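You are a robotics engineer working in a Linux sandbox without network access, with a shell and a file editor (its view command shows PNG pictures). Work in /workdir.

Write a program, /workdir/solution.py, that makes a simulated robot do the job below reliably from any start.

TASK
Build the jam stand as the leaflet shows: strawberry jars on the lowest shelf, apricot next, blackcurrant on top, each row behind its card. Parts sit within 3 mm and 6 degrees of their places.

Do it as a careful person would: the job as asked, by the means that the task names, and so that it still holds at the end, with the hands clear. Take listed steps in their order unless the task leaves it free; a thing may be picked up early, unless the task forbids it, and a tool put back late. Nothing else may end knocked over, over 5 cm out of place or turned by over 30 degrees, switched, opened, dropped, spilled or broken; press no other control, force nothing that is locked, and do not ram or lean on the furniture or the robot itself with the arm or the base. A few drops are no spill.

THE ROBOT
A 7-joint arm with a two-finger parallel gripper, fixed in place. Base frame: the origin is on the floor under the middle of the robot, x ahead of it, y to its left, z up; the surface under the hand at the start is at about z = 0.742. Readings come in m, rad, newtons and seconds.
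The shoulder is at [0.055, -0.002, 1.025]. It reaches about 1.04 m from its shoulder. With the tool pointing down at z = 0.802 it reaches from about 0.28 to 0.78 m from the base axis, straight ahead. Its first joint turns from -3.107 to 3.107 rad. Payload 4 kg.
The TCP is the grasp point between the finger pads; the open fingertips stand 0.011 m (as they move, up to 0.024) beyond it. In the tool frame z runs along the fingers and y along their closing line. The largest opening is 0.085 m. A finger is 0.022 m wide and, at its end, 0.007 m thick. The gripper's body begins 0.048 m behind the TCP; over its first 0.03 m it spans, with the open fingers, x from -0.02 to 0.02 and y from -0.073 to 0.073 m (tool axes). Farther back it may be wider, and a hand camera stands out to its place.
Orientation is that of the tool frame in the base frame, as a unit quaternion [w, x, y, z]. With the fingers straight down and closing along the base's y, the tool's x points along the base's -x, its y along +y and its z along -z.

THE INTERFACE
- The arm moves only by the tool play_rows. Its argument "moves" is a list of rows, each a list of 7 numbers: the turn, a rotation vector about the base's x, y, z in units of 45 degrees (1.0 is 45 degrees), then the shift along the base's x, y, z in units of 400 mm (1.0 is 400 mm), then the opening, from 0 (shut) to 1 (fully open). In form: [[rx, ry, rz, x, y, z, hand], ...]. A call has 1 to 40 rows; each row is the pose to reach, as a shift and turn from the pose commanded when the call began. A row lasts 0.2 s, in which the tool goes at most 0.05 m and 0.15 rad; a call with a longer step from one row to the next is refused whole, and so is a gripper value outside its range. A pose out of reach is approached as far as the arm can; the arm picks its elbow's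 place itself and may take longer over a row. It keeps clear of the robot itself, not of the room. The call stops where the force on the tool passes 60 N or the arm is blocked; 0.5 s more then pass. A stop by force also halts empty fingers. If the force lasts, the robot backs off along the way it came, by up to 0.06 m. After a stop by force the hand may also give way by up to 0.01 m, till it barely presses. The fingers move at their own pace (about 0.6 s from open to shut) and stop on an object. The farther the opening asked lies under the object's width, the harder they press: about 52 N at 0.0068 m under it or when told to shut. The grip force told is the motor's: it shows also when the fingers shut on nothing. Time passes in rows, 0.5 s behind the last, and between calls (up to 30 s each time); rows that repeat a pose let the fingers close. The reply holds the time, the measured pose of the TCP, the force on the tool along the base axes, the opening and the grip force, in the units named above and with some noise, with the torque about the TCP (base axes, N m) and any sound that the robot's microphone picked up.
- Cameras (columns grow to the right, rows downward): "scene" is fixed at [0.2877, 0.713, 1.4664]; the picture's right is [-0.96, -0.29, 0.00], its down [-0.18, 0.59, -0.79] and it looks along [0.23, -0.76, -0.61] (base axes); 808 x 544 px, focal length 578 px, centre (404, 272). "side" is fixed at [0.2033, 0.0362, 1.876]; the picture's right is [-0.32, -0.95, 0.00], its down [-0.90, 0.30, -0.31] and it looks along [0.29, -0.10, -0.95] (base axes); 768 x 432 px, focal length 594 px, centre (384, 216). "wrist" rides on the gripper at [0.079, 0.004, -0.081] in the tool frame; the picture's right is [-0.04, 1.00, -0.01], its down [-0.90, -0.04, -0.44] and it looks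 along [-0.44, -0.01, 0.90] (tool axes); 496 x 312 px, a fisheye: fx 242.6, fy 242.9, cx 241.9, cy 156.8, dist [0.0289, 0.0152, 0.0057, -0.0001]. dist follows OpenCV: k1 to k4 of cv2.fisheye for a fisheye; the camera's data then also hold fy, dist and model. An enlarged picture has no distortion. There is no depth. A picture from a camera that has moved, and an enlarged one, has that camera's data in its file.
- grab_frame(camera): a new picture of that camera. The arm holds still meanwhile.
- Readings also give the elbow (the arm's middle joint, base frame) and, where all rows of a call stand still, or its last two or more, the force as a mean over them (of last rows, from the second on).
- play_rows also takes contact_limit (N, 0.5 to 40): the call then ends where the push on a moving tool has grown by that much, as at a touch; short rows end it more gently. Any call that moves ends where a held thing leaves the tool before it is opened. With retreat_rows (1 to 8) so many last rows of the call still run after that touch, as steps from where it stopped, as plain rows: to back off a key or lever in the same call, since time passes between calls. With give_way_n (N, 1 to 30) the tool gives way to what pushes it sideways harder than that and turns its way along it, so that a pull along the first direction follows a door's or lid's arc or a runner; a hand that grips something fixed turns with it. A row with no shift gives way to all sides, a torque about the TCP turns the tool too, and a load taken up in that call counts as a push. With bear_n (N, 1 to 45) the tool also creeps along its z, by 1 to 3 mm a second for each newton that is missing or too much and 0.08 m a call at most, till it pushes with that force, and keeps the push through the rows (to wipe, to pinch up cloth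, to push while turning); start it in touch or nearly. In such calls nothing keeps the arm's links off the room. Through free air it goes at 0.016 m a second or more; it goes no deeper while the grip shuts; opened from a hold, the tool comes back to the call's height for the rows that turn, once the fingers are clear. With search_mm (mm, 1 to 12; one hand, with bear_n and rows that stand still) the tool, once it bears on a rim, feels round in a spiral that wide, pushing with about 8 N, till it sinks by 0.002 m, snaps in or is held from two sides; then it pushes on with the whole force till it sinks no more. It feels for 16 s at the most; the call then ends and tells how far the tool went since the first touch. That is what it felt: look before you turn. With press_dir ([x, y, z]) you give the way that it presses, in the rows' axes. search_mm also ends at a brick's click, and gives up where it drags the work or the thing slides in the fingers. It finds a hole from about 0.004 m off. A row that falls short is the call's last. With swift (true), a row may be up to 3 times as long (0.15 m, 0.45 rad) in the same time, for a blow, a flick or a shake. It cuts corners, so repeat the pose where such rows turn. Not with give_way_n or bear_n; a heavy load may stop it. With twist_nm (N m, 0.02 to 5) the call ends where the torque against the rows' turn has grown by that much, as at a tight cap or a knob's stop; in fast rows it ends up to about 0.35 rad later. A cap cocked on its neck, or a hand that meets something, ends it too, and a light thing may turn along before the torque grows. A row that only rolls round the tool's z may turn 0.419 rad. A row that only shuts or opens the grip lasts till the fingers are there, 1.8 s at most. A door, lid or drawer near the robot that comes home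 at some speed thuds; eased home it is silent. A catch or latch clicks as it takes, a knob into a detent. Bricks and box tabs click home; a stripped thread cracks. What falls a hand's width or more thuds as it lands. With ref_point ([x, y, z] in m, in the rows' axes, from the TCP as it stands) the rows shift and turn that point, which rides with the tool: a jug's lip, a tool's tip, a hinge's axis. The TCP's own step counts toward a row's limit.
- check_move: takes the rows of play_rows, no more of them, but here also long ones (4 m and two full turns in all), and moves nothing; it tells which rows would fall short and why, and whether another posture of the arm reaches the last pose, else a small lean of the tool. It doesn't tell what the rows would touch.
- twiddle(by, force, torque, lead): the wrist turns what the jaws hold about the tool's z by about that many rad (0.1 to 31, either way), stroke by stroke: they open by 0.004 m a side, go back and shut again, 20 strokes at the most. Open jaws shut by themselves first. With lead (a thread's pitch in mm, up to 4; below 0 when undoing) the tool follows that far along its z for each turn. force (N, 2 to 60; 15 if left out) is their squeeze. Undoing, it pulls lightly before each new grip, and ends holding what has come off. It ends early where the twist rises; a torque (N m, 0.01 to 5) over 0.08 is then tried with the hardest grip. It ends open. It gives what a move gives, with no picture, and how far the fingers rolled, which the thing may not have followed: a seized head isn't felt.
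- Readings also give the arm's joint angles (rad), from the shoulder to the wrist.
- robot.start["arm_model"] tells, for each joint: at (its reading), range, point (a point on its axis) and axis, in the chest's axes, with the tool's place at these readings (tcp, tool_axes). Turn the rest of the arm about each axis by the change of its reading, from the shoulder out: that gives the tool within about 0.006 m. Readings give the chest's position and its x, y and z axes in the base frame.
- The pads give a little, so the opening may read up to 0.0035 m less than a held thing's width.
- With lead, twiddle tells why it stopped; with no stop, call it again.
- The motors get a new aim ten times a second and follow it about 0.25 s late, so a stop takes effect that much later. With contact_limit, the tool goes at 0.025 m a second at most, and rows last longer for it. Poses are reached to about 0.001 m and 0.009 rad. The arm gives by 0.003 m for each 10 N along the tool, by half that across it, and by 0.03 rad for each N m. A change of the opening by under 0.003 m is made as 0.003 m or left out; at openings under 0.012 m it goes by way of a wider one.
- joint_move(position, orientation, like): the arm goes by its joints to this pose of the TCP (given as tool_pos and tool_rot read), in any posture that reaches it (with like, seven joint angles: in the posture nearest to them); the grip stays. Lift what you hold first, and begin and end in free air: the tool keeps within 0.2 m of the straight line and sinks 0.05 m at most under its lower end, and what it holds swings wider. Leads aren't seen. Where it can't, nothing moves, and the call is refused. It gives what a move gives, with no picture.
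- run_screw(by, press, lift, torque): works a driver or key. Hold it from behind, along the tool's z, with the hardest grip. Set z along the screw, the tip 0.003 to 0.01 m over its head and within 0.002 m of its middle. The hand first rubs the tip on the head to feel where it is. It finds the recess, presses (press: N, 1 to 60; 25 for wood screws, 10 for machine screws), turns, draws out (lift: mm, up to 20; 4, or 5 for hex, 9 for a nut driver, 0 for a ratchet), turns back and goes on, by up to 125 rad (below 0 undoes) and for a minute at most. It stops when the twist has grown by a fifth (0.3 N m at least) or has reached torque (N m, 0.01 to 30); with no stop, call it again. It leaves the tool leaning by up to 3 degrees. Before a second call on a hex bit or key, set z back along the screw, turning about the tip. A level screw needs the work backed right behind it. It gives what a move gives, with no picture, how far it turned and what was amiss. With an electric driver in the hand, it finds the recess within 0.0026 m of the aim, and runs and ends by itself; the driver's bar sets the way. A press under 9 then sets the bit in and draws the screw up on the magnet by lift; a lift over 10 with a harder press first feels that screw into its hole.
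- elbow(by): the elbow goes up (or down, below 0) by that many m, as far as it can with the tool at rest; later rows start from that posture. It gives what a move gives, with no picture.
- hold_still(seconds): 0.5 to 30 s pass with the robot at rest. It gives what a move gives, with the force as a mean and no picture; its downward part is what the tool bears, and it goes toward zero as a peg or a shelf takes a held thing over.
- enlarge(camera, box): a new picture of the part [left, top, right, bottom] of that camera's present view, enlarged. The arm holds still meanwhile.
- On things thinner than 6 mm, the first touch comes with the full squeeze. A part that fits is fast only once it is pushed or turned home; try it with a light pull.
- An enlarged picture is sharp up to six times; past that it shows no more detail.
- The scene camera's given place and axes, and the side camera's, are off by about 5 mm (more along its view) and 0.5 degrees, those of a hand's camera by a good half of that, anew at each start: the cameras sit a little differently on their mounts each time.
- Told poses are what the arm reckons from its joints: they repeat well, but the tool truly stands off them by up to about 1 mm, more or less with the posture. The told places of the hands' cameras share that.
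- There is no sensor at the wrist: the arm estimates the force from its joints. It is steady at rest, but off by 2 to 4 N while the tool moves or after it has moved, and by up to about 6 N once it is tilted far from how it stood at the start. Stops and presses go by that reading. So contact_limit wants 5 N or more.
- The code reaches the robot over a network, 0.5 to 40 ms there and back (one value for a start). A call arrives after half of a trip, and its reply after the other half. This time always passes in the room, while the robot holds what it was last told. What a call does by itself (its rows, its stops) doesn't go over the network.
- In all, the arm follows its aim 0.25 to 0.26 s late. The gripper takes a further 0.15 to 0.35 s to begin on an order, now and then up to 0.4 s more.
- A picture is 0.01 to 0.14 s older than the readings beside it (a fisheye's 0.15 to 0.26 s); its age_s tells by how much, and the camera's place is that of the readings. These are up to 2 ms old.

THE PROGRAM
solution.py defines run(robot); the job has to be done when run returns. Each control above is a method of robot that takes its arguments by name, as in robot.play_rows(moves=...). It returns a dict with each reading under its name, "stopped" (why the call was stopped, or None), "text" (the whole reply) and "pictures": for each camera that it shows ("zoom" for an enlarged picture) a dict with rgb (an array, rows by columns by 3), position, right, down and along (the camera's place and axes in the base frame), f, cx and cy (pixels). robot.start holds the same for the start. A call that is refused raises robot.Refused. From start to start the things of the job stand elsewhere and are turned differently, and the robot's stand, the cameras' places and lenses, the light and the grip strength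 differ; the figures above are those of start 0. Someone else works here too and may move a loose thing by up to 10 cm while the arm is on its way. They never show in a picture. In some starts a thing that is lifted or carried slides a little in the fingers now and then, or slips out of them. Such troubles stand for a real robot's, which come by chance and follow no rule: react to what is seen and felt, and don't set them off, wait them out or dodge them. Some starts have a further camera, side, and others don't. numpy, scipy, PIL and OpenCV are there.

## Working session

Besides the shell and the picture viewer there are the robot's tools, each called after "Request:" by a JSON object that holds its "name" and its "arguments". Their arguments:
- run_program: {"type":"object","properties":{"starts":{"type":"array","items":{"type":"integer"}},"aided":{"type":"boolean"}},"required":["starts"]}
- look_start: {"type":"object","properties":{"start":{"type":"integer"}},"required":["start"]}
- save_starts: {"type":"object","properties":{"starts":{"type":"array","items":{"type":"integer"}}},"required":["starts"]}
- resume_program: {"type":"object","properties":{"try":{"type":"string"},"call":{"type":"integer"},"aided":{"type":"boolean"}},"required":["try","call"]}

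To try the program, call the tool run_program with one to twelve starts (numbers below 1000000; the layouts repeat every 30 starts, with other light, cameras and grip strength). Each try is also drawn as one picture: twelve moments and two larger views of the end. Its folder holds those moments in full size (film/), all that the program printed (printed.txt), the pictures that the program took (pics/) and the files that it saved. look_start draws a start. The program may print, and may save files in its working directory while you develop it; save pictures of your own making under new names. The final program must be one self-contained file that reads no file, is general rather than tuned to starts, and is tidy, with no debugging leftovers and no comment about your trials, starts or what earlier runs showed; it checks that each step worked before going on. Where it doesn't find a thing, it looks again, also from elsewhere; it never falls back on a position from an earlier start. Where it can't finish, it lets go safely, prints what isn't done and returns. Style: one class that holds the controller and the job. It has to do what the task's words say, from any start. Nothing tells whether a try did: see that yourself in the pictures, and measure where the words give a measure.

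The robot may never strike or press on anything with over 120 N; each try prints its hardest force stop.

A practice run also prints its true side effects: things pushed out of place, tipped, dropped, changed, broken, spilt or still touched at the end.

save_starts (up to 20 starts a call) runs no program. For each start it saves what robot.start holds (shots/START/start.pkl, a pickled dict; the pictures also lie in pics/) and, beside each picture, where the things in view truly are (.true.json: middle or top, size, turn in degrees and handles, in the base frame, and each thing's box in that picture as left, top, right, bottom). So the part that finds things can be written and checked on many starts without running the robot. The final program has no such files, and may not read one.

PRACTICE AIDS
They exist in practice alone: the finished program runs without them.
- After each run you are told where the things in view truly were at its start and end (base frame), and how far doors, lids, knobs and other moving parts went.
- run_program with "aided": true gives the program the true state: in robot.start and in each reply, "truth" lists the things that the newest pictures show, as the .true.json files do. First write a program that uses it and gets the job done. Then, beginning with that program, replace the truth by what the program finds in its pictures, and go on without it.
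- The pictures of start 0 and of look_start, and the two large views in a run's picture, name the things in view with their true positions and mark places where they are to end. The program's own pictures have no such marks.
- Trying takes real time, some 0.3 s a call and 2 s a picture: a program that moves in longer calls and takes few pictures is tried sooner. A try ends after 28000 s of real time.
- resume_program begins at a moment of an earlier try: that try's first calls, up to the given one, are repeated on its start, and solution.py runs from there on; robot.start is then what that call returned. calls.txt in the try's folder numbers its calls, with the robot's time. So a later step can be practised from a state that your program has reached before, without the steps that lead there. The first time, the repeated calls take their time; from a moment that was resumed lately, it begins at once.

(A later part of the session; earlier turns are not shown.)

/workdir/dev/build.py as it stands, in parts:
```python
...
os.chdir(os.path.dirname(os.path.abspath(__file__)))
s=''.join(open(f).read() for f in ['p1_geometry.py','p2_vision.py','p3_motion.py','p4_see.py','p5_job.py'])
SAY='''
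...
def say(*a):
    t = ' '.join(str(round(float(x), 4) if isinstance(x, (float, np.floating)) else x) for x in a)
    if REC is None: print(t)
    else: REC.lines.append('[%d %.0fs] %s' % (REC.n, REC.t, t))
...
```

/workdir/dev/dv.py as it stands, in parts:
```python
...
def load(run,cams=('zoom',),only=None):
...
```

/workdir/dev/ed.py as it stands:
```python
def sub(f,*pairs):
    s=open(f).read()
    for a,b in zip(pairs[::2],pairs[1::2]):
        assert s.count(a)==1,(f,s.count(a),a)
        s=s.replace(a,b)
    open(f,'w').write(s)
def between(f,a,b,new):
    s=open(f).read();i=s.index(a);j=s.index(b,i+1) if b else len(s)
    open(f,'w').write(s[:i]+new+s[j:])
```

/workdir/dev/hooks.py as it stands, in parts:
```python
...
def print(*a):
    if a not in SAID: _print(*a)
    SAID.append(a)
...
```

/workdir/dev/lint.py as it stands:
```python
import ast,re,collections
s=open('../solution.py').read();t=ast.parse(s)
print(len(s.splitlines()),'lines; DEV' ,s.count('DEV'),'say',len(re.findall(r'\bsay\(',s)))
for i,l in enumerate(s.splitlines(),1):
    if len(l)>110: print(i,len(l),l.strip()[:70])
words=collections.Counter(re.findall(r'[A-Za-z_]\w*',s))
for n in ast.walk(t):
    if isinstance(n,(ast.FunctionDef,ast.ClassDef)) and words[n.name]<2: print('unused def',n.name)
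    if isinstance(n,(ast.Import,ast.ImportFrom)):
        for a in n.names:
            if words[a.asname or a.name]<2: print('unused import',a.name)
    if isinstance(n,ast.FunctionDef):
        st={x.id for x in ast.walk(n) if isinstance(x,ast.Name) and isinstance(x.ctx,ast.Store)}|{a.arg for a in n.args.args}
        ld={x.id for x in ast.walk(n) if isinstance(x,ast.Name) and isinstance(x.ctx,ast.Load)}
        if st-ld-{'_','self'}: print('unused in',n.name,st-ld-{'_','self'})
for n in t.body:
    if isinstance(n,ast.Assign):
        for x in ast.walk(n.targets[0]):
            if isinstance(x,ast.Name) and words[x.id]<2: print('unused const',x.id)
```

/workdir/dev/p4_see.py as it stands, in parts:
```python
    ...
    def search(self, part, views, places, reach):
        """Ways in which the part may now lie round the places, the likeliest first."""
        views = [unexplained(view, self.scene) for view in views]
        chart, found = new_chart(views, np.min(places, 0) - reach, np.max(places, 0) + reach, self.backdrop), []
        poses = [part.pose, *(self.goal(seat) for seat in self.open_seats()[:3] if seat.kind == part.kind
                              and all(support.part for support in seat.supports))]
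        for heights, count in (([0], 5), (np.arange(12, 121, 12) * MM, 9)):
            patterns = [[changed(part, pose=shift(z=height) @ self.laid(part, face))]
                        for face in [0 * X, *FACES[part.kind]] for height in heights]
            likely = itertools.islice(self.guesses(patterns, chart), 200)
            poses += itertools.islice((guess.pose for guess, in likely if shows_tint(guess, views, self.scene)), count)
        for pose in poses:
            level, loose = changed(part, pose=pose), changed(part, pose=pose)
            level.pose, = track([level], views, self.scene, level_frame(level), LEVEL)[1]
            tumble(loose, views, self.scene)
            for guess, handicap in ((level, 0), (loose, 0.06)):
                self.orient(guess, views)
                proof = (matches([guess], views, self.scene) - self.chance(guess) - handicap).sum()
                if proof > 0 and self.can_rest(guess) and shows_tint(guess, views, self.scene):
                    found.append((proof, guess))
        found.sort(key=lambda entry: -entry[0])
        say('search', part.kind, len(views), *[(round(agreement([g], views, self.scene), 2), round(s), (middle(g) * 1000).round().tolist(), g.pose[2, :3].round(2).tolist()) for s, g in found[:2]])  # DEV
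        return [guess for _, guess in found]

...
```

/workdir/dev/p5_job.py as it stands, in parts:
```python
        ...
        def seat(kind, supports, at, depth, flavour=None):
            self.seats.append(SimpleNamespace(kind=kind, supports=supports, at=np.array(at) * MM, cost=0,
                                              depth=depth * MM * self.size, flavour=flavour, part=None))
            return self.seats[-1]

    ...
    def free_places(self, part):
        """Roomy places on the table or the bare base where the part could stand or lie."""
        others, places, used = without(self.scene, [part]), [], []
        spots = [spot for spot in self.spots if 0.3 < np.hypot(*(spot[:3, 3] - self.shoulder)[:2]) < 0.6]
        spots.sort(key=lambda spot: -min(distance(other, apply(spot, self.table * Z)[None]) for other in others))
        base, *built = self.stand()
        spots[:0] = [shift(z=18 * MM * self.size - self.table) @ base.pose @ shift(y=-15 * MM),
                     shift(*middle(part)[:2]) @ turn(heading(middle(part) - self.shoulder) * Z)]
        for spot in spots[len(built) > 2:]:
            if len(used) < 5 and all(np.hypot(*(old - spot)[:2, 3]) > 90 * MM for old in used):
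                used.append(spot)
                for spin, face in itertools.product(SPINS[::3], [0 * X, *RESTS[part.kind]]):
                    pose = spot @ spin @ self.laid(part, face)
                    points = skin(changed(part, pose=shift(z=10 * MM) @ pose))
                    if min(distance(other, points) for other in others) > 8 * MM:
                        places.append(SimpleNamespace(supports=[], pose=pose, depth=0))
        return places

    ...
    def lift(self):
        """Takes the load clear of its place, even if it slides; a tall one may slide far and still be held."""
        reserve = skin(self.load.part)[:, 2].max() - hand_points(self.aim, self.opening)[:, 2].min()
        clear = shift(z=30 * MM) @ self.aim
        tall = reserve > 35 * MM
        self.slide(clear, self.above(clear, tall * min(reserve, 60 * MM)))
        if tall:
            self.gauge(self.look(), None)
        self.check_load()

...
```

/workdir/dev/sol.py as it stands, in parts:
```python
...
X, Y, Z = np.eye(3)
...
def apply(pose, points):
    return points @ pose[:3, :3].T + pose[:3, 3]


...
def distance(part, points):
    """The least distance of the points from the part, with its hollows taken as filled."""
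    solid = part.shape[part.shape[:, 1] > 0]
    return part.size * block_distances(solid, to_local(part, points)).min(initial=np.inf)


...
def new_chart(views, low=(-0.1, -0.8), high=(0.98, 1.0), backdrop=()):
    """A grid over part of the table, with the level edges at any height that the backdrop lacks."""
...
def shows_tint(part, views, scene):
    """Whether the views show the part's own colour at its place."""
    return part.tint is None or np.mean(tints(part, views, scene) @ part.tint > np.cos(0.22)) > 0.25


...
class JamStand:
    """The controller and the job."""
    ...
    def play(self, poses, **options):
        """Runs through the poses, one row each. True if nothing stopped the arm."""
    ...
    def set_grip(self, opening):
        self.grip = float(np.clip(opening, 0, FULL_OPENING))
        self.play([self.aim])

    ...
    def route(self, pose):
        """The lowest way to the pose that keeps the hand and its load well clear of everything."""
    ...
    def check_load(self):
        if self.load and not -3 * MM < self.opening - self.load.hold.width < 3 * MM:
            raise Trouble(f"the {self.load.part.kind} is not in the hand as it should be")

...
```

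```bash
cd /workdir/dev && python3 - <<'E'
from ed import *
sub('p4_see.py','''        chart, found = new_chart(views, np.min(places, 0) - reach, np.max(places, 0) + reach, self.backdrop), []
''','''        chart = new_chart(views, np.min(places, 0) - reach, np.max(places, 0) + reach, self.backdrop)
''','''            poses += itertools.islice((guess.pose for guess, in likely if shows_tint(guess, views, self.scene)), count)
''','''            tinted = (guess.pose for guess, in likely if shows_tint(guess, views, self.scene))
            poses += itertools.islice(tinted, count)
        found = []
''')
sub('p5_job.py','''        spots.sort(key=lambda spot: -min(distance(other, apply(spot, self.table * Z)[None]) for other in others))
''','''        on_table = self.table * Z[None]
        spots.sort(key=lambda spot: -min(distance(other, apply(spot, on_table)) for other in others))
''','''"""Takes the load clear of its place, even if it slides; a tall one may slide far and still be held."""''','''"""Takes the load clear of its place; a tall one may slide far and still be held."""''')
E
cat > drop2.py <<'E'

# ======================= development: drop every card once
DONE = set()
_travel = JamStand.travel
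def travel(self, pose):
    global RNG
    if 'RNG' not in globals(): RNG = np.random.default_rng(int(abs(sum(self.robot.start['pictures']['scene']['position'])) * 1e6))
    if self.load and self.load.seat.supports and self.load.part.kind == 'card' and self.load.part.flavour not in DONE and len(DONE) < 2:
        DONE.add(self.load.part.flavour)
        rows = self.route(pose); f = RNG.uniform(0.1, 0.75)
        self.play(rows[:max(1, int(len(rows) * f))]); g = self.grip; self.check_load()
        say('DROP', self.load.part.kind, round(f, 2), self.tool[:3, 3] * 1000)
        self.set_grip(0.02); self.set_grip(g)
    return _travel(self, pose)
JamStand.travel = travel
JamStand.ROUNDS = 7
E
python3 build.py && python3 lint.py && python3 build.py hooks.py drop2.py && cat rep2.py
```

```text
1485 lines; DEV 0 say 0
unused def __init__
# recovery story: drops, searches (close only), plans after a drop, troubles; repeats folded
import sys,re,glob
for d in sorted(sum((glob.glob('../runs/'+a+'*') if '_' not in a else ['../runs/'+a] for a in sys.argv[1:]),[])):
    print('==',d[8:]);last='';hot=0
    for l in open(d+'/trace.txt'):
        n=l.split()[0][1:];t=re.sub(r' +',' ',l.split('] ',1)[1].strip()) if '] ' in l else '';o=None
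        if t.startswith('DROP'): o=' '.join(t.split()[:3])
        elif t.startswith('search') and t.split()[2]=='2': o=re.sub(r'np.float64|[(),]|\.0\b','',t.split(') (')[0])[7:];hot=1
        elif ' cost ' in t and (hot or 'seat' not in t): o=t.replace('None ','');hot='seat' not in t
        elif t.startswith('TROUBLE') and not last.startswith('DROP'): o='!'+t[8:38]
        if o and o!=last: print(' ',n,o)
        last=o or ('' if t.startswith('TROUBLE') else last)
```

Request:
{"name": "run_program", "arguments": {"starts": [50,51,52,53], "aided": true}}

```text
start 50: the program ran to its end; ended at 1019 s after 586 calls; force stops 0; side effects: none; picture: runs/021_start50/film.png
truly, at the start (base frame, m): jam stand base middle [0.477, 0.382, 0.763], turned -142.0 degrees; stepped side middle [0.266, 0.195, 0.796], turned -141.0 degrees; sign post middle [0.638, 0.314, 0.837], turned -83.0 degrees; stepped side middle [0.295, 0.261, 0.796], turned -116.0 degrees; sign post middle [0.666, 0.272, 0.837], turned 129.0 degrees; jar shelf middle [0.079, 0.42, 0.754], turned -46.0 degrees; flavour card middle [0.68, 0.213, 0.772], turned 124.0 degrees; strawberry jam jar middle [0.474, 0.162, 0.767], turned -54.0 degrees; strawberry jam jar middle [0.519, -0.035, 0.767], turned -59.0 degrees; strawberry jam jar middle [0.518, 0.098, 0.767], turned -49.0 degrees; jar shelf middle [0.13, 0.504, 0.754], turned -39.0 degrees; flavour card middle [0.734, 0.211, 0.772], turned 124.0 degrees; apricot jam jar middle [0.375, 0.125, 0.767], turned -35.0 degrees; apricot jam jar middle [0.556, 0.169, 0.767], turned -85.0 degrees; apricot jam jar middle [0.647, 0.099, 0.767], turned -79.0 degrees; jar shelf middle [0.268, 0.613, 0.754], turned -37.0 degrees
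truly, at the end (base frame, m): jam stand base middle [0.477, 0.382, 0.763], turned -142.0 degrees; stepped side middle [0.391, 0.325, 0.804], turned -142.0 degrees; sign post middle [0.638, 0.314, 0.837], turned -83.0 degrees; stepped side middle [0.553, 0.452, 0.804], turned -142.0 degrees; sign post middle [0.666, 0.272, 0.837], turned 129.0 degrees; jar shelf middle [0.436, 0.435, 0.792], turned -142.0 degrees; flavour card middle [0.679, 0.213, 0.772], turned 124.0 degrees; strawberry jam jar middle [0.39, 0.393, 0.81], turned 13.0 degrees; strawberry jam jar middle [0.488, 0.469, 0.81], turned -9.0 degrees; strawberry jam jar middle [0.439, 0.43, 0.81], turned -8.0 degrees; jar shelf middle [0.472, 0.388, 0.82], turned -142.0 degrees; flavour card middle [0.734, 0.211, 0.772], turned 124.0 degrees; apricot jam jar middle [0.426, 0.345, 0.838], turned -10.0 degrees; apricot jam jar middle [0.524, 0.421, 0.838], turned -63.0 degrees; apricot jam jar middle [0.475, 0.384, 0.838], turned -42.0 degrees; jar shelf middle [0.509, 0.341, 0.848], turned -142.0 degrees
Looking again: the card is not in the hand as it should be.
Not done: strawberry card, apricot card, blackcurrant card, post, post, sign
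real 1324 cpu 240

start 51: the program ran to its end; ended at 1075 s after 561 calls; force stops 0; side effects: js card2 on the floor; picture: runs/021_start51/film.png
truly, at the start (base frame, m): jam stand base middle [0.434, 0.612, 0.758], turned 57.0 degrees; stepped side middle [0.257, 0.326, 0.79], turned -122.0 degrees; sign post middle [0.539, 0.433, 0.828], turned 163.0 degrees; stepped side middle [0.186, 0.41, 0.79], turned -107.0 degrees; sign post middle [0.579, 0.409, 0.828], turned 71.0 degrees; jar shelf middle [-0.063, 0.559, 0.75], turned 139.0 degrees; flavour card middle [0.615, 0.364, 0.767], turned 150.0 degrees; strawberry jam jar middle [0.339, 0.427, 0.762], turned -59.0 degrees; strawberry jam jar middle [0.617, 0.294, 0.762], turned -58.0 degrees; strawberry jam jar middle [0.359, 0.244, 0.762], turned 21.0 degrees; jar shelf middle [0.08, 0.586, 0.75], turned -20.0 degrees; flavour card middle [0.662, 0.385, 0.767], turned 150.0 degrees; apricot jam jar middle [0.577, 0.176, 0.762], turned -8.0 degrees; apricot jam jar middle [0.533, 0.223, 0.762], turned -49.0 degrees; apricot jam jar middle [0.412, 0.301, 0.762], turned 156.0 degrees; jar shelf middle [0.083, 0.69, 0.75], turned -33.0 degrees
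truly, at the end (base frame, m): jam stand base middle [0.434, 0.612, 0.758], turned 57.0 degrees; stepped side middle [0.388, 0.527, 0.797], turned 57.0 degrees; sign post middle [0.539, 0.433, 0.828], turned 163.0 degrees; stepped side middle [0.493, 0.689, 0.797], turned 57.0 degrees; sign post middle [0.579, 0.409, 0.828], turned 71.0 degrees; jar shelf middle [0.441, 0.608, 0.812], turned 57.0 degrees; flavour card middle [0.615, 0.364, 0.767], turned 150.0 degrees; strawberry jam jar middle [0.514, 0.627, 0.802], turned -52.0 degrees; strawberry jam jar middle [0.451, 0.531, 0.802], turned -35.0 degrees; strawberry jam jar middle [0.482, 0.579, 0.802], turned 35.0 degrees; jar shelf middle [0.487, 0.577, 0.786], turned 57.0 degrees; flavour card middle [0.662, 0.385, 0.767], turned 150.0 degrees; apricot jam jar middle [0.436, 0.611, 0.829], turned 31.0 degrees; apricot jam jar middle [0.405, 0.562, 0.829], turned -19.0 degrees; apricot jam jar middle [0.468, 0.659, 0.829], turned 179.0 degrees; jar shelf middle [0.394, 0.639, 0.838], turned 57.0 degrees
Looking again: the shelf is no longer where it was.
Looking again: the card is not in the hand as it should be.
Looking again: a card was not found.
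Looking again: the arm could not get through.
Not done: strawberry card, apricot card, blackcurrant card, post, post, sign
real 1464 cpu 346

start 52: the program ran to its end; ended at 973 s after 566 calls; force stops 0; side effects: none; picture: runs/021_start52/film.png
truly, at the start (base frame, m): jam stand base middle [0.52, 0.026, 0.763], turned -66.0 degrees; stepped side middle [0.298, -0.025, 0.795], turned -179.0 degrees; sign post middle [0.634, -0.131, 0.833], turned 46.0 degrees; stepped side middle [0.339, -0.056, 0.795], turned -173.0 degrees; sign post middle [0.632, -0.178, 0.833], turned -160.0 degrees; jar shelf middle [0.285, 0.289, 0.755], turned -72.0 degrees; flavour card middle [0.61, -0.231, 0.772], turned -92.0 degrees; strawberry jam jar middle [0.482, -0.162, 0.767], turned 88.0 degrees; strawberry jam jar middle [0.522, -0.367, 0.767], turned -89.0 degrees; strawberry jam jar middle [0.358, -0.251, 0.767], turned -71.0 degrees; jar shelf middle [0.399, 0.248, 0.755], turned -79.0 degrees; flavour card middle [0.608, -0.292, 0.772], turned -92.0 degrees; apricot jam jar middle [0.368, -0.349, 0.767], turned -59.0 degrees; apricot jam jar middle [0.452, -0.255, 0.767], turned 45.0 degrees; apricot jam jar middle [0.44, -0.33, 0.767], turned -81.0 degrees; jar shelf middle [0.468, 0.32, 0.755], turned -82.0 degrees
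truly, at the end (base frame, m): jam stand base middle [0.521, 0.026, 0.763], turned -66.0 degrees; stepped side middle [0.475, 0.112, 0.802], turned -66.0 degrees; sign post middle [0.647, -0.126, 0.833], turned 85.0 degrees; stepped side middle [0.554, -0.067, 0.802], turned -66.0 degrees; sign post middle [0.675, -0.164, 0.833], turned -121.0 degrees; jar shelf middle [0.567, 0.045, 0.844], turned -66.0 degrees; flavour card middle [0.691, -0.219, 0.772], turned -53.0 degrees; strawberry jam jar middle [0.492, -0.053, 0.808], turned 55.0 degrees; strawberry jam jar middle [0.468, 0.001, 0.808], turned -54.0 degrees; strawberry jam jar middle [0.443, 0.054, 0.808], turned -29.0 degrees; jar shelf middle [0.514, 0.023, 0.817], turned -66.0 degrees; flavour card middle [0.729, -0.267, 0.777], turned -51.0 degrees; apricot jam jar middle [0.519, 0.024, 0.834], turned -8.0 degrees; apricot jam jar middle [0.543, -0.03, 0.834], turned 86.0 degrees; apricot jam jar middle [0.496, 0.078, 0.834], turned -33.0 degrees; jar shelf middle [0.463, -0.001, 0.791], turned -66.0 degrees
Looking again: the card is not in the hand as it should be.
Looking again: the fingers met something beside the card.
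Not done: strawberry card, apricot card, blackcurrant card, post, post, sign
real 1318 cpu 253

start 53: the program ran to its end; ended at 963 s after 573 calls; force stops 0; side effects: js card1 was dropped, not set down; picture: runs/021_start53/film.png
truly, at the start (base frame, m): jam stand base middle [0.38, 0.389, 0.759], turned -38.0 degrees; stepped side middle [0.271, 0.225, 0.795], turned -136.0 degrees; sign post middle [0.629, 0.386, 0.839], turned -150.0 degrees; stepped side middle [0.28, 0.284, 0.795], turned -128.0 degrees; sign post middle [0.666, 0.347, 0.839], turned -29.0 degrees; jar shelf middle [0.051, 0.407, 0.75], turned -39.0 degrees; flavour card middle [0.691, 0.286, 0.769], turned 133.0 degrees; strawberry jam jar middle [0.409, 0.139, 0.764], turned 57.0 degrees; strawberry jam jar middle [0.466, 0.088, 0.764], turned -30.0 degrees; strawberry jam jar middle [0.572, 0.249, 0.764], turned -38.0 degrees; jar shelf middle [0.085, 0.51, 0.75], turned -49.0 degrees; flavour card middle [0.738, 0.236, 0.769], turned -47.0 degrees; apricot jam jar middle [0.602, 0.1, 0.764], turned -26.0 degrees; apricot jam jar middle [0.504, 0.257, 0.764], turned -49.0 degrees; apricot jam jar middle [0.674, 0.18, 0.764], turned -126.0 degrees; jar shelf middle [0.171, 0.592, 0.75], turned 130.0 degrees
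truly, at the end (base frame, m): jam stand base middle [0.38, 0.389, 0.759], turned -38.0 degrees; stepped side middle [0.461, 0.313, 0.804], turned -38.0 degrees; sign post middle [0.629, 0.386, 0.839], turned -150.0 degrees; stepped side middle [0.288, 0.451, 0.804], turned -38.0 degrees; sign post middle [0.666, 0.347, 0.839], turned -30.0 degrees; jar shelf middle [0.375, 0.382, 0.821], turned -38.0 degrees; flavour card middle [0.691, 0.286, 0.769], turned 133.0 degrees; strawberry jam jar middle [0.286, 0.378, 0.81], turned 88.0 degrees; strawberry jam jar middle [0.339, 0.337, 0.81], turned 15.0 degrees; strawberry jam jar middle [0.391, 0.295, 0.81], turned -5.0 degrees; jar shelf middle [0.335, 0.331, 0.791], turned -39.0 degrees; flavour card middle [0.729, 0.214, 0.757], turned -47.0 degrees; apricot jam jar middle [0.326, 0.428, 0.84], turned 19.0 degrees; apricot jam jar middle [0.431, 0.346, 0.84], turned 27.0 degrees; apricot jam jar middle [0.379, 0.387, 0.84], turned -94.0 degrees; jar shelf middle [0.414, 0.434, 0.851], turned -39.0 degrees
Looking again: the shelf is not in the hand as it should be.
Looking again: the card is not in the hand as it should be.
Not done: strawberry card, apricot card, blackcurrant card, post, post, sign
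real 1233 cpu 221
```

```bash
cd /workdir/dev && python3 rep2.py 021; for s in 50 53; do echo == $s; sed -n '/DROP/,$p' ../runs/021_start$s/trace.txt | grep "closed\|table\|stop\|TROUBLE" | head -12 | cut -c1-170; done
```

```text
== 021_start50
  326 DROP card 0.55
  370 !the card is not in the hand as
== 021_start51
  72 !the shelf is no longer where i
  110 shelf 2 0.9 315 [111 545 748] [0 -0 1]
  110 shelf seat cost 0.83 [ 0. 0. 14.04] pitch 10
  365 DROP card 0.26
  409 card 2
  409 !a card was not found
  441 card 2
  441 !a card was not found
  475 card 2
  483 !the arm could not get through
== 021_start52
  342 DROP card 0.11
  387 !the fingers met something besi
== 021_start53
  122 !the shelf is not in the hand a
  377 !the card is not in the hand as
  416 DROP card 0.26
  460 !the card is not in the hand as
== 50
[329 517s] TROUBLE the card is not in the hand as it should be
[370 601s]   closed 0.0 3.8 [ 0.08  0.49  0.29 -2.71 -0.82 -2.47]
[370 601s] TROUBLE the card is not in the hand as it should be
[413 685s]   closed 0.0 3.8 [ 0.44 -0.22 -0.31 -0.94 -1.76 -1.02]
[413 685s] TROUBLE the card is not in the hand as it should be
[457 769s]   closed 0.0 3.8 [ 0.08  0.28 -0.11 -4.47  0.14 11.9 ]
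[457 769s] TROUBLE the card is not in the hand as it should be
[499 851s]   closed 0.0 3.8 [ 0.07  0.05  0.39 -1.76  0.94 -1.72]
[499 851s] TROUBLE the card is not in the hand as it should be
[541 934s]   closed 0.0 3.8 [ 0.34  0.52  0.59 -3.54  1.87 -2.06]
[541 934s] TROUBLE the card is not in the hand as it should be
[583 1014s]   closed 0.0 3.8 [ 0.28  0.29 -0.11 -2.58  3.66  1.99]
== 53
[419 670s] TROUBLE the card is not in the hand as it should be
[460 749s]   closed 0.0 4.1 [-0.53  0.47  0.17 -3.46 -2.84 -1.19]
[460 749s] TROUBLE the card is not in the hand as it should be
[497 824s]   closed 0.0 4.1 [-0.04 -0.1   0.17  1.83 -0.81  5.59]
[497 824s] TROUBLE the card is not in the hand as it should be
[535 892s]   closed 0.0 4.1 [ 0.38  0.12 -0.73  1.8  -0.87  1.06]
[535 892s] TROUBLE the card is not in the hand as it should be
[570 959s]   closed 0.0 4.1 [ 0.71  0.03  0.28 -0.84 -1.81  2.13]
[570 959s] TROUBLE the card is not in the hand as it should be
```

```bash
cd /workdir/dev && for s in 50 53 52; do echo == $s; sed -n '/DROP/,$p' ../runs/021_start$s/trace.txt | grep -v "hues\|trim\|locate jar" | head -14 | cut -c1-130; done; echo == 53a;  grep -n "" ../runs/021_start53/trace.txt | sed -n '/card .* seat cost/,/DROP/p' | grep -v "hues\|trim\|locate jar" | head -16 | cut -c1-130; cat tt.py sv.py
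```

```text
== 50
[326 513s] DROP card 0.55 [ 595.9  262.2 1010. ]
[329 517s] TROUBLE the card is not in the hand as it should be
[356 553s]   locate base 15 0.73 [-0.16  0.61 -1.63]
[356 553s]   locate rack 6 0.74 [-0.37 -0.09 -0.7 ]
[356 553s]   locate post 1 0.76 [-0.06  0.02  0.  ]
[356 553s]   locate post 1 0.77 [-0.12 -0.09  0.  ]
[356 553s]   locate card 1 0.71 [-0.16  0.1   4.7 ]
[356 553s]   locate card 1 0.78 [-0.19  0.01 -6.01]
[356 553s]   locate card 1 0.5 [-0.43  0.98 -3.5 ]
[362 574s]   locate card 1 0.6 [-6.07  8.55 -4.41]
[362 574s]   locate sign 1 0.84 [0.04 0.12 0.5 ]
[362 574s] card blackcurrant seat cost 4.34 [30.96  0.   29.96] pitch 1
[365 593s]   locate card 1 0.62 [-4.88 -5.15  0.4 ]
[370 601s]   closed 0.0 3.8 [ 0.08  0.49  0.29 -2.71 -0.82 -2.47]
== 53
[416 664s] DROP card 0.26 [733.3 211.6 968. ]
[419 670s] TROUBLE the card is not in the hand as it should be
[446 704s]   locate base 15 0.73 [ 0.05  0.11 -0.43]
[446 704s]   locate rack 6 0.69 [-0.17 -0.19 -2.36]
[446 704s]   locate post 1 0.76 [ 0.01 -0.02  0.  ]
[446 704s]   locate post 1 0.65 [-0.34  0.35 -0.  ]
[446 704s]   locate card 1 0.82 [-0.06  0.16 -3.5 ]
[446 704s]   locate card 1 0.79 [0.17 0.02 1.82]
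[446 704s]   locate card 1 0.55 [ -8.73 -21.87 -28.9 ]
[452 726s]   locate card 1 0.67 [ -7.91 -21.13 -32.99]
[452 726s]   locate sign 1 0.87 [0.23 0.03 0.15]
[452 726s] card apricot seat cost 3.64 [-31.27   0.    32.35] pitch 1
[455 741s]   locate card 1 0.64 [ 0.3  -3.57  5.63]
[460 749s]   closed 0.0 4.1 [-0.53  0.47  0.17 -3.46 -2.84 -1.19]
== 52
[342 525s] DROP card 0.11 [ 605.7 -321.2  850.1]
[345 531s] TROUBLE the card is not in the hand as it should be
[373 566s]   locate base 15 0.68 [-0.46 -0.67  1.39]
[373 566s]   locate rack 6 0.71 [ 0.15 -0.1  -1.75]
[373 566s]   locate post 1 0.79 [ 0.96  0.05 -0.  ]
[373 566s]   locate post 1 0.79 [ 0.04 -0.06 -0.  ]
[373 566s]   locate card 1 0.71 [-0.43  0.27 -3.61]
[373 566s]   locate card 1 0.75 [ -0.05  -0.35 -13.94]
[373 566s]   locate card 1 0.56 [ 0.38 -0.88  0.97]
[379 589s]   locate card 1 0.78 [  0.46   0.08 -15.3 ]
[379 589s]   locate sign 1 0.86 [-0.19  0.09  3.29]
[379 589s] card apricot seat cost 4.99 [29.3   0.   28.36] pitch 1
[382 609s]   locate card 1 0.7 [  1.9   -2.75 119.66]
[387 616s]   stop stopped in row 3: the force on the tool changed by as much a [ 0.19 -0.61 13.88 -2.83 -0.12 -7.4 ]
== 53a
215:[368 564s] card apricot seat cost 5.51 [33.43  0.   32.35] pitch 10
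216:[371 581s]   locate card 1 0.87 [0.15 0.67 0.62]
218:[376 589s]   closed 4.5 4.1 [ 0.34 -0.7   0.1  -2.28 -1.44 -1.64]
219:[377 590s] TROUBLE the card is not in the hand as it should be
220:[406 629s]   locate base 15 0.73 [-0.59  0.15 -1.89]
221:[406 629s]   locate rack 6 0.79 [-0.31 -0.16 -0.2 ]
231:[406 629s]   locate post 1 0.76 [0.01 0.03 0.  ]
232:[406 629s]   locate post 1 0.67 [-0.08 -0.46  0.  ]
233:[406 629s]   locate card 1 0.74 [0.31 0.04 6.04]
234:[406 629s]   locate card 1 0.76 [ 0.06  0.17 -1.73]
235:[406 629s]   locate card 1 0.81 [-0.41  0.15 -3.58]
236:[406 629s]   locate sign 1 0.85 [-0.05  0.04  0.92]
239:[406 629s] card apricot seat cost 5.63 [33.43  0.   32.35] pitch 10
240:[409 653s]   locate card 1 0.88 [0.3  0.29 3.7 ]
242:[414 661s]   closed 4.5 4.1 [ 0.32 -0.33 -0.1  -2.52  3.01 -1.54]
243:[416 664s] DROP card 0.26 [733.3 211.6 968. ]
# truth of named things at given calls: tt.py run word,word n...
import pickle,sys,numpy as np
L=pickle.load(open(f'../runs/{sys.argv[1]}/log.pkl','rb'));W=sys.argv[2].split(',')
for i in map(int,sys.argv[3:]):
    T=L[i][2].get('truth')
    if not T: continue
    T=T['things'] if isinstance(T,dict) else T
    j=i
    while 'tool_pos' not in L[j][2]: j-=1
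    print(i,L[j][2]['tool_pos'],*[f"{t['name'].split()[-1]}{t['centre']}z{t['foot_top_z'][0]} y{t['yaw']} t{t['tilt']};" for t in T if any(w in t['name'] for w in W)])
# sv.py raw|fit run:n ...   (crop=x0,y0,x1,y1 as env C, zoom env K)
from dv import *
import os
ims=[];lab=[];k=float(os.environ.get('K',1))
for a in sys.argv[2:]:
    r,ns=a.split(':');run='../runs/'+r;ns=[int(n) for n in ns.split(',')]
    V,L=load(run,only=ns);S=pickle.load(open(run+'/states.pkl','rb'))
    for v in V:
        if sys.argv[1]=='raw' or v.n not in S: im=cv2.resize(v.rgb[:,:,::-1].copy(),None,fx=k,fy=k,interpolation=cv2.INTER_CUBIC)
        else:
            st=pickle.loads(S[v.n]);v.pose=v.told@st['mount']
            if st['load']: st['load'].part.pose=st['tool']@st['load'].held
            im=draw(v,st['scene'],k=k)
        if 'C' in os.environ:
            x0,y0,x1,y1=[int(int(q)*k) for q in os.environ['C'].split(',')];im=im[y0:y1,x0:x1].copy()
        ims.append(im);lab.append(r[-2:]+':'+str(v.n))
mont(ims,'a.png',int(os.environ.get('N',3)),1,lab)
```

```bash
cd /workdir/dev && export OMP_NUM_THREADS=1 OPENBLAS_NUM_THREADS=1 && K=0.75 python3 sv.py fit 021_start50:359,362,365 021_start53:449,452,455 021_start52:376,379,382 && python3 tt.py 021_start50 card 359 365; python3 tt.py 021_start53 card 452;  python3 tt.py 021_start52 card 379; sed -n '/^def matches/,/^def try_steps/p;/^def colours/,$p' p2_vision.py | head -120
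```

```text
359 [0.7144, 0.1389, 0.8932] card[0.679, 0.213, 0.772]z0.758 y124.0 t0; card[0.734, 0.211, 0.772]z0.758 y124.0 t0;
365 [0.68, 0.1121, 0.8157] card[0.679, 0.213, 0.772]z0.758 y124.0 t0; card[0.734, 0.211, 0.772]z0.758 y124.0 t0;
452 [0.7037, 0.203, 0.8849] card[0.691, 0.286, 0.769]z0.754 y133.0 t0; card[0.729, 0.214, 0.757]z0.742 y-47.0 t0;
379 [0.611, -0.2723, 0.8926] card[0.61, -0.231, 0.772]z0.759 y-92.0 t0; card[0.607, -0.296, 0.777]z0.758 y-92.0 t13;
def matches(parts, views, scene):
    """For each edge point of the parts that a view should show, whether it does."""
    return np.concatenate([[], *(edge_match(view, *seen_edges(view, parts, scene), MM) for view in views)])


def agreement(parts, views, scene):
    """The share of the parts' expected edges that the views do show."""
    found = matches(parts, views, scene)
    return found.sum() / (len(found) + 5)


def level_edges(views, grid, height):
    """For each level direction, how well the views agree on an edge at each cell of a grid."""
    points = np.insert(grid, 2, height, axis=2)
    total, count = np.zeros((SECTORS, *grid.shape[:2]), np.float32), 0.5
    for view in views:
        shown = view.free[pixel_index(view, points)] > 0
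        count = count + shown
        for sector in range(SECTORS):
            direction = turn(sector * np.pi / SECTORS * Z)[:3, 0]
            total[sector, shown] += edge_match(view, points[shown], direction, 5 * MM)
    return np.float32((total - 0.5 * np.roll(total, SECTORS // 2, axis=0)) / count)


def new_chart(views, low=(-0.1, -0.8), high=(0.98, 1.0), backdrop=()):
    """A grid over part of the table, with the level edges at any height that the backdrop lacks."""
    @functools.cache
    def edges_at(height):
        return level_edges(views, grid, height) - level_edges(backdrop, grid, height).clip(0)

    grid = np.stack(np.meshgrid(*map(np.arange, low, high, (CELL, CELL)), indexing="ij"), axis=2)
    return SimpleNamespace(views=views, grid=grid, edges_at=edges_at)


def scan(parts, chart, count):
    """The best scores and level moves that take parts drawn at the origin to cells of the chart."""
    grid, eye = chart.grid, 5 * Z
    points, directions = np.concatenate([outline(part, eye) for part in parts], axis=1)
    chosen = np.flatnonzero((abs(directions[:, 2]) < 0.2) & unhidden(points, eye, parts))
    chosen = np.random.default_rng(0).permutation(chosen)[:90]
    points, directions = points[chosen], directions[chosen]
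    rim = int(np.linalg.norm(points[:, :2], axis=1).max() / CELL) + 2
    levels = 2 * np.rint(points[:, 2] / (2 * MM))
    maps = {level: np.pad(chart.edges_at(level * MM), ((0, 0), (rim, rim), (rim, rim)))
            for level in set(levels)}
    rows, columns = grid.shape[:2]
    best, best_yaw = np.zeros((2, rows, columns), np.float32)
    for yaw in np.linspace(0, 2 * np.pi, 4 * rim, endpoint=False):
        cells = np.rint(apply(turn(yaw * Z), points)[:, :2] / CELL).astype(int) + rim
        sectors = np.rint((heading(directions.T) + yaw) * SECTORS / np.pi).astype(int) % SECTORS
        score = np.zeros_like(best)
        for (i, j), sector, level in zip(cells, sectors, levels):
            score += maps[level][sector, i:i + rows, j:j + columns]
        best_yaw[score > best] = yaw
        best = np.maximum(best, score)
    peaks = np.argwhere((best == ndimage.maximum_filter(best, max(7, rim // 3))) & (best > 0))
    peaks = sorted(map(tuple, peaks), key=lambda peak: -best[peak])[:count]
    return [(best[peak] / len(points), shift(*grid[peak]) @ turn(best_yaw[peak] * Z)) for peak in peaks]


def move_parts(parts, move):
    for part in parts:
        part.pose = move @ part.pose


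def try_steps(parts, views, scene, frame, steps, tolerance):
def colours(points, views, scene):
    """What the views show at those of the points that they see."""
    found = [np.zeros((1, 3))]
    for view in views:
        shown = view.free[pixel_index(view, points)] > 0
        shown &= unhidden(points, view.pose[:3, 3], scene)
        found.append(view.rgb[pixel_index(view, points[shown])])
    return np.concatenate(found)


def tints(part, views, scene):
    """The colours within a part's outline, all made equally bright."""
    return unit(colours((skin(part) + middle(part)) / 2, views, without(scene, [part])) + 5)


def shows_tint(part, views, scene):
    """Whether the views show the part's own colour at its place."""
    return part.tint is None or np.mean(tints(part, views, scene) @ part.tint > np.cos(0.22)) > 0.25


def hue(rgb):
    """In radians: purple is below red at 0, orange above it."""
    return np.angle(rgb @ np.exp(2j * np.pi / 3 * np.arange(3)))


def level_frame(part):
    return shift(*middle(part))


def calibrate(groups, views):
    """Fits groups of parts, their common size and height, and the views. Gives the mount's error."""
    scene, count = sum(groups, []), len(views)
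    shared, own = np.repeat([[4 * MM, 0.006], [0.4 * MM, 0.0006]], 3, axis=1) ** 2
    spread = np.kron(np.ones((count, count)), np.diag(shared)) + np.kron(np.eye(count), np.diag(own))
    stiffness = 1e3 * np.eye(6 * count + 3 * len(groups) + 2)
    stiffness[:6 * count, :6 * count] = np.linalg.inv(spread)
    for reach in (5, 5, 4, 4, 3, 3, 2, 2):
        errors = np.array([difference(np.eye(4), inverse(view.told) @ view.pose) for view in views])
        matrix, vector = stiffness.copy(), -stiffness[:, :6 * count] @ errors.ravel()
        for (i, view), (k, group) in itertools.product(enumerate(views), enumerate(groups)):
            points, gains, offsets = edge_equations(view, group, scene, reach)
            rows = np.c_[-motion_gains(view.pose, points, gains),
                         motion_gains(level_frame(group[0]), points, gains)[:, [0, 1, 5]],
                         gains[:, 2], (gains * (points - group[0].pose[:3, 3])).sum(1)]
            columns = np.r_[6 * i + np.arange(6), 6 * count + 3 * k + np.arange(3), -2, -1]
            matrix[np.ix_(columns, columns)] += rows.T @ rows
            vector[columns] += rows.T @ offsets
        *steps, rise, growth = np.linalg.solve(matrix, vector)
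        for view, step in zip(views, np.reshape(steps[:6 * count], (-1, 6))):
            view.pose = view.pose @ motion(step)
        for group, (x, y, yaw) in zip(groups, np.reshape(steps[6 * count:], (-1, 3))):
            frame, foot = level_frame(group[0]), group[0].pose[:3, 3]
            for part in group:
                part.pose = shift(*growth * (part.pose[:3, 3] - foot)) @ part.pose
```

View /workdir/dev/a.png

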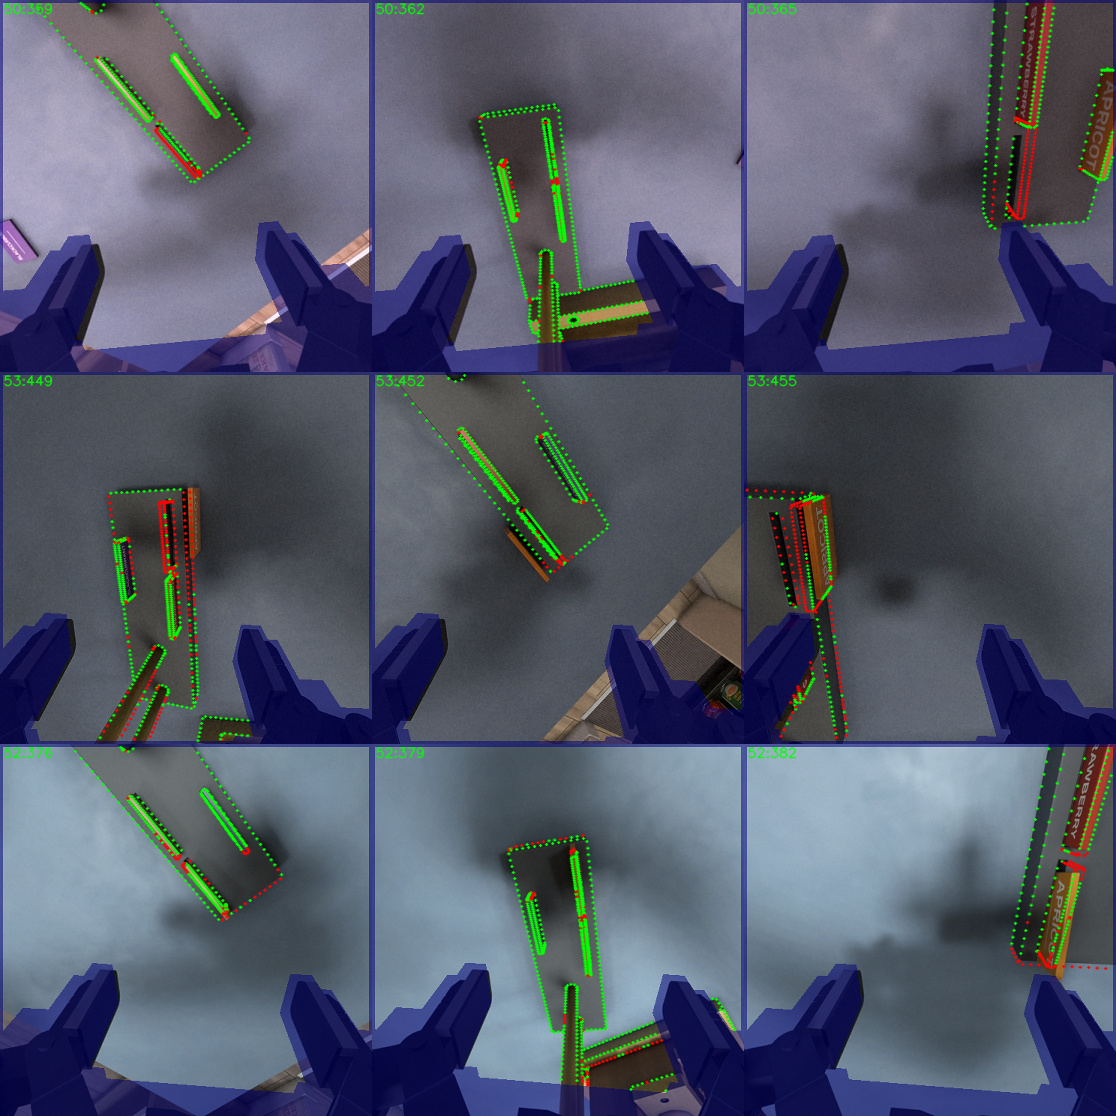

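```bash
cd /workdir/dev && export OMP_NUM_THREADS=1 OPENBLAS_NUM_THREADS=1 && cat st.py; sed -n '/^def unexplained/,/^def /p;/^def track/,/^def colours/p' p2_vision.py; sed -n '/^\[387/,$p' ../runs/021_start52/trace.txt | grep "closed\|rack\|TROUBLE\|stop" | cut -c1-150 | head -14;  sed -n '/^\[475/,/TROUBLE/p' ../runs/021_start51/trace.txt | grep -v locate | cut -c1-220 | head
```

```text
# offline search: st.py run:call:kind:nviews ...
from dv import *
for a in sys.argv[1:]:
    run,n,kind,k=a.split(':');n=int(n);S=pickle.load(open(f'../runs/{run}/states.pkl','rb'));ks=sorted(S)
    J=job_at(run,n);J0=job_at(run,next(q for q in ks if pickle.loads(S[q]).get('seats')));V,L=load('../runs/'+run,only=ks[:8]+[q for q in ks if q<=n][-int(k):])
    for v in V: v.pose=v.told@J.mount
    J.backdrop=[unexplained(v,J0.scene) for v in V[:8]];T={(p.kind,p.flavour):np.median(tints(p,V[:8],J0.scene),0) for p in J0.scene};V=V[8:]
    if not J.lost:
        J.lost=[[p] for p in without(J.parts(kind),J.stand()) if agreement([p],V,J.scene)<.5];J.scene=without(J.scene,sum(J.lost,[]))
    for g in J.lost:
        if g[0].kind==kind:
            g[0].tint=T[kind,g[0].flavour]
            t=time.time();sol.say=lambda *x:print(a,'%.0fs'%(time.time()-t),str(x[3:]).replace('np.float64','').replace('.0,',',').replace('.0]',']'));J.search(g[0],V,[middle(g[0])],.3 if len(V)>2 else .12)
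def unexplained(view, scene):
    """The view without the edges of the known parts."""
    points, directions = seen_edges(view, scene, [])
    known = np.zeros_like(view.free)
    for along in np.linspace(-3 * MM, 3 * MM, 5):
        known[pixel_index(view, points + along * directions)] = 1
    known = ndimage.binary_dilation(known, iterations=2)
    return changed(view, gaps=edge_gaps((view.gaps == 0) & ~known))


def edge_normals(view, points, directions):
def track(parts, views, scene, frame, doubt):
    """Fits the parts in the frame's xy plane; a place farther off has to fit clearly better."""
    others, best, fitted = without(scene, parts), -1, parts
    for reach in (0, 6 * MM, 16 * MM):
        copies = [changed(part) for part in parts]
        if reach:
            align(copies, views, others, frame, reach, min(0.3, 1.5 * reach / extent(parts[0])))
        refine(copies, views, others, frame, doubt)
        score = agreement(copies, views, others)
        if score > best + 0.05:
            best, fitted = score, copies
        if best > 0.8:
            break
    return best, [part.pose for part in fitted]


def colours(points, views, scene):
[387 616s]   stop stopped in row 3: the force on the tool changed by as much a [ 0.19 -0.61 13.88 -2.83 -0.12 -7.4 ]
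[387 616s] TROUBLE the fingers met something beside the card
[413 649s]   locate rack 6 0.71 [ 10.95  -0.3  102.05]
[428 698s]   stop stopped in row 3: the force on the tool changed by as much a [ 0.07 -0.53 13.18 -2.24 -5.91 -3.07]
[428 698s] TROUBLE the fingers met something beside the card
[454 732s]   locate rack 6 0.7 [ 12.6    1.84 118.88]
[463 767s]   stop stopped in row 4: the force on the tool changed by as much a [ 0.11 -1.19 13.68  0.72  4.42 -6.54]
[463 767s] TROUBLE the fingers met something beside the card
[489 800s]   locate rack 6 0.71 [ 12.13   2.96 111.19]
[497 835s]   stop stopped in row 3: the force on the tool changed by as much a [-0.18 -0.98 13.68  0.    0.   -4.95]
[497 835s] TROUBLE the fingers met something beside the card
[523 868s]   locate rack 6 0.73 [ 11.99   4.63 115.65]
[531 901s]   stop stopped in row 4: the force on the tool changed by as much a [-0.68 -0.24 12.28  1.75 -0.97 -2.82]
[531 901s] TROUBLE the fingers met something beside the card
[475 911s] search card 2
[476 921s]   stop  [  38.05   21.77    0.31   61.53   22.05 -187.98]
[477 922s]   stop  [  0.3   -0.   -36.9    0.23  -0.24  -2.41]
[479 923s]   stop  [  38.45   21.67    4.41   61.81   21.75 -190.37]
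[480 924s]   stop  [ -0.1   0.2 -38.9  -0.   -0.    0. ]
[481 925s]   stop  [   0.      0.   -214.95   -0.     -0.      0.  ]
[481 925s]   unwind [ 1.46  0.31 -0.47  2.22  0.13  0.88 -1.54]
[482 925s]   stop  [  38.35   21.77    6.31   59.27   22.96 -190.67]
[483 926s]   stop  [  0.1    0.   -38.7    2.41  -1.45   0.23]
[483 926s] TROUBLE the arm could not get through
```

```bash
cd /workdir/dev && export OMP_NUM_THREADS=1 OPENBLAS_NUM_THREADS=1 && python3 - <<'E'
import pickle,numpy as np
L=pickle.load(open('../runs/021_start51/log.pkl','rb'))
print(L[0][2]['arm_model']['range'])
for i in (473,476,477,481,484,485):
    n,kw,r=L[i];print(i,n,len(kw.get('moves',[])),r['tool_pos'],r['joint angles'],r['stopped'],'|',r['text'].split('\n')[0][:330])
E
tail -3 ../runs/021_start51/trace.txt; sed -n '/^\[46[0-9]/,/^\[476/p' ../runs/021_start51/trace.txt | grep search | cut -c1-250
```

```text
[[-3.05433, 3.05433], [-2.19911, 2.19911], [-3.05433, 3.05433], [0.03491, 2.53073], [-3.05433, 3.05433], [-2.04204, 2.04204], [-3.05433, 3.05433]]
473 play_rows 22 [0.1724, 0.2244, 0.8739] [0.972, 0.171, -0.148, 2.356, 0.044, 0.618, -1.426] None | time: 909.6
476 play_rows 10 [-0.0077, 0.2182, 0.8707] [1.473, 0.328, -0.461, 2.227, 0.145, 0.86, -1.546] None | time: 920.9
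477 play_rows 3 [-0.0074, 0.2182, 0.8738] [1.468, 0.319, -0.463, 2.224, 0.14, 0.871, -1.539] None | time: 921.6
481 play_rows 16 [-0.0074, 0.2183, 0.8768] [1.464, 0.312, -0.466, 2.218, 0.134, 0.881, -1.536] None | time: 924.6
484 play_rows 8 [-0.0073, 0.2181, 0.8779] [1.463, 0.311, -0.466, 2.217, 0.133, 0.885, -1.534] None | time: 926.8
485 play_rows 12 [-0.0409, 0.367, 1.0797] [1.213, 0.255, -0.806, 1.539, 0.183, 1.431, -2.796] None | time: 930.8
[553 1073s]   stop  [-36.   110.83 246.87 100.98  33.35 199.33]
[554 1074s]   stop  [  0.    0.2 -31.9   0.    0.   -0. ]
[554 1074s] TROUBLE the arm could not get through
[469 871s] search card 8 (np.float64(0.4), 19, [192.0, 219.0, 755.0], [0.0, -0.0, -1.0]) (np.float64(0.34), 4, [-16.0, 176.0, 755.0], [0.0, 0.0, 1.0])
[475 911s] search card 2
```

```bash
cd /workdir/dev && python3 - <<'E'
import pickle,numpy as np
L=pickle.load(open('../runs/021_start51/log.pkl','rb'))
for i in (476,477,553):
    n,kw,r=L[i];print(i,r['tool_pos'],r['joint angles'],[l[:260] for l in r['text'].split('\n') if ':' not in l[:16] or 'note' in l or 'short' in l])
E
```

```text
476 [-0.0077, 0.2182, 0.8707] [1.473, 0.328, -0.461, 2.227, 0.145, 0.86, -1.546] ["out of reach, approached as far as the arm can: row 8 (row 8: the arm would meet the robot's body; short by 0.027 m and 0.122 rad)", "joints allow a turn about the tool's z of: [0.0, 0.0]"]
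477 [-0.0074, 0.2182, 0.8738] [1.468, 0.319, -0.463, 2.224, 0.14, 0.871, -1.539] ["out of reach, approached as far as the arm can: row 1 (row 1: the arm would meet the robot's body; short by 0.01 m and 0.0 rad)", "joints allow a turn about the tool's z of: [0.0, 0.0]"]
553 [-0.0761, 0.277, 1.121] [0.532, 0.361, -1.939, 1.686, 0.387, 1.496, -1.574] ["out of reach, approached as far as the arm can: row 1 (row 1: the arm would meet the robot's body; short by 0.017 m and 0.017 rad)", "joints allow a turn about the tool's z of: [0.175, 0.0]"]
```

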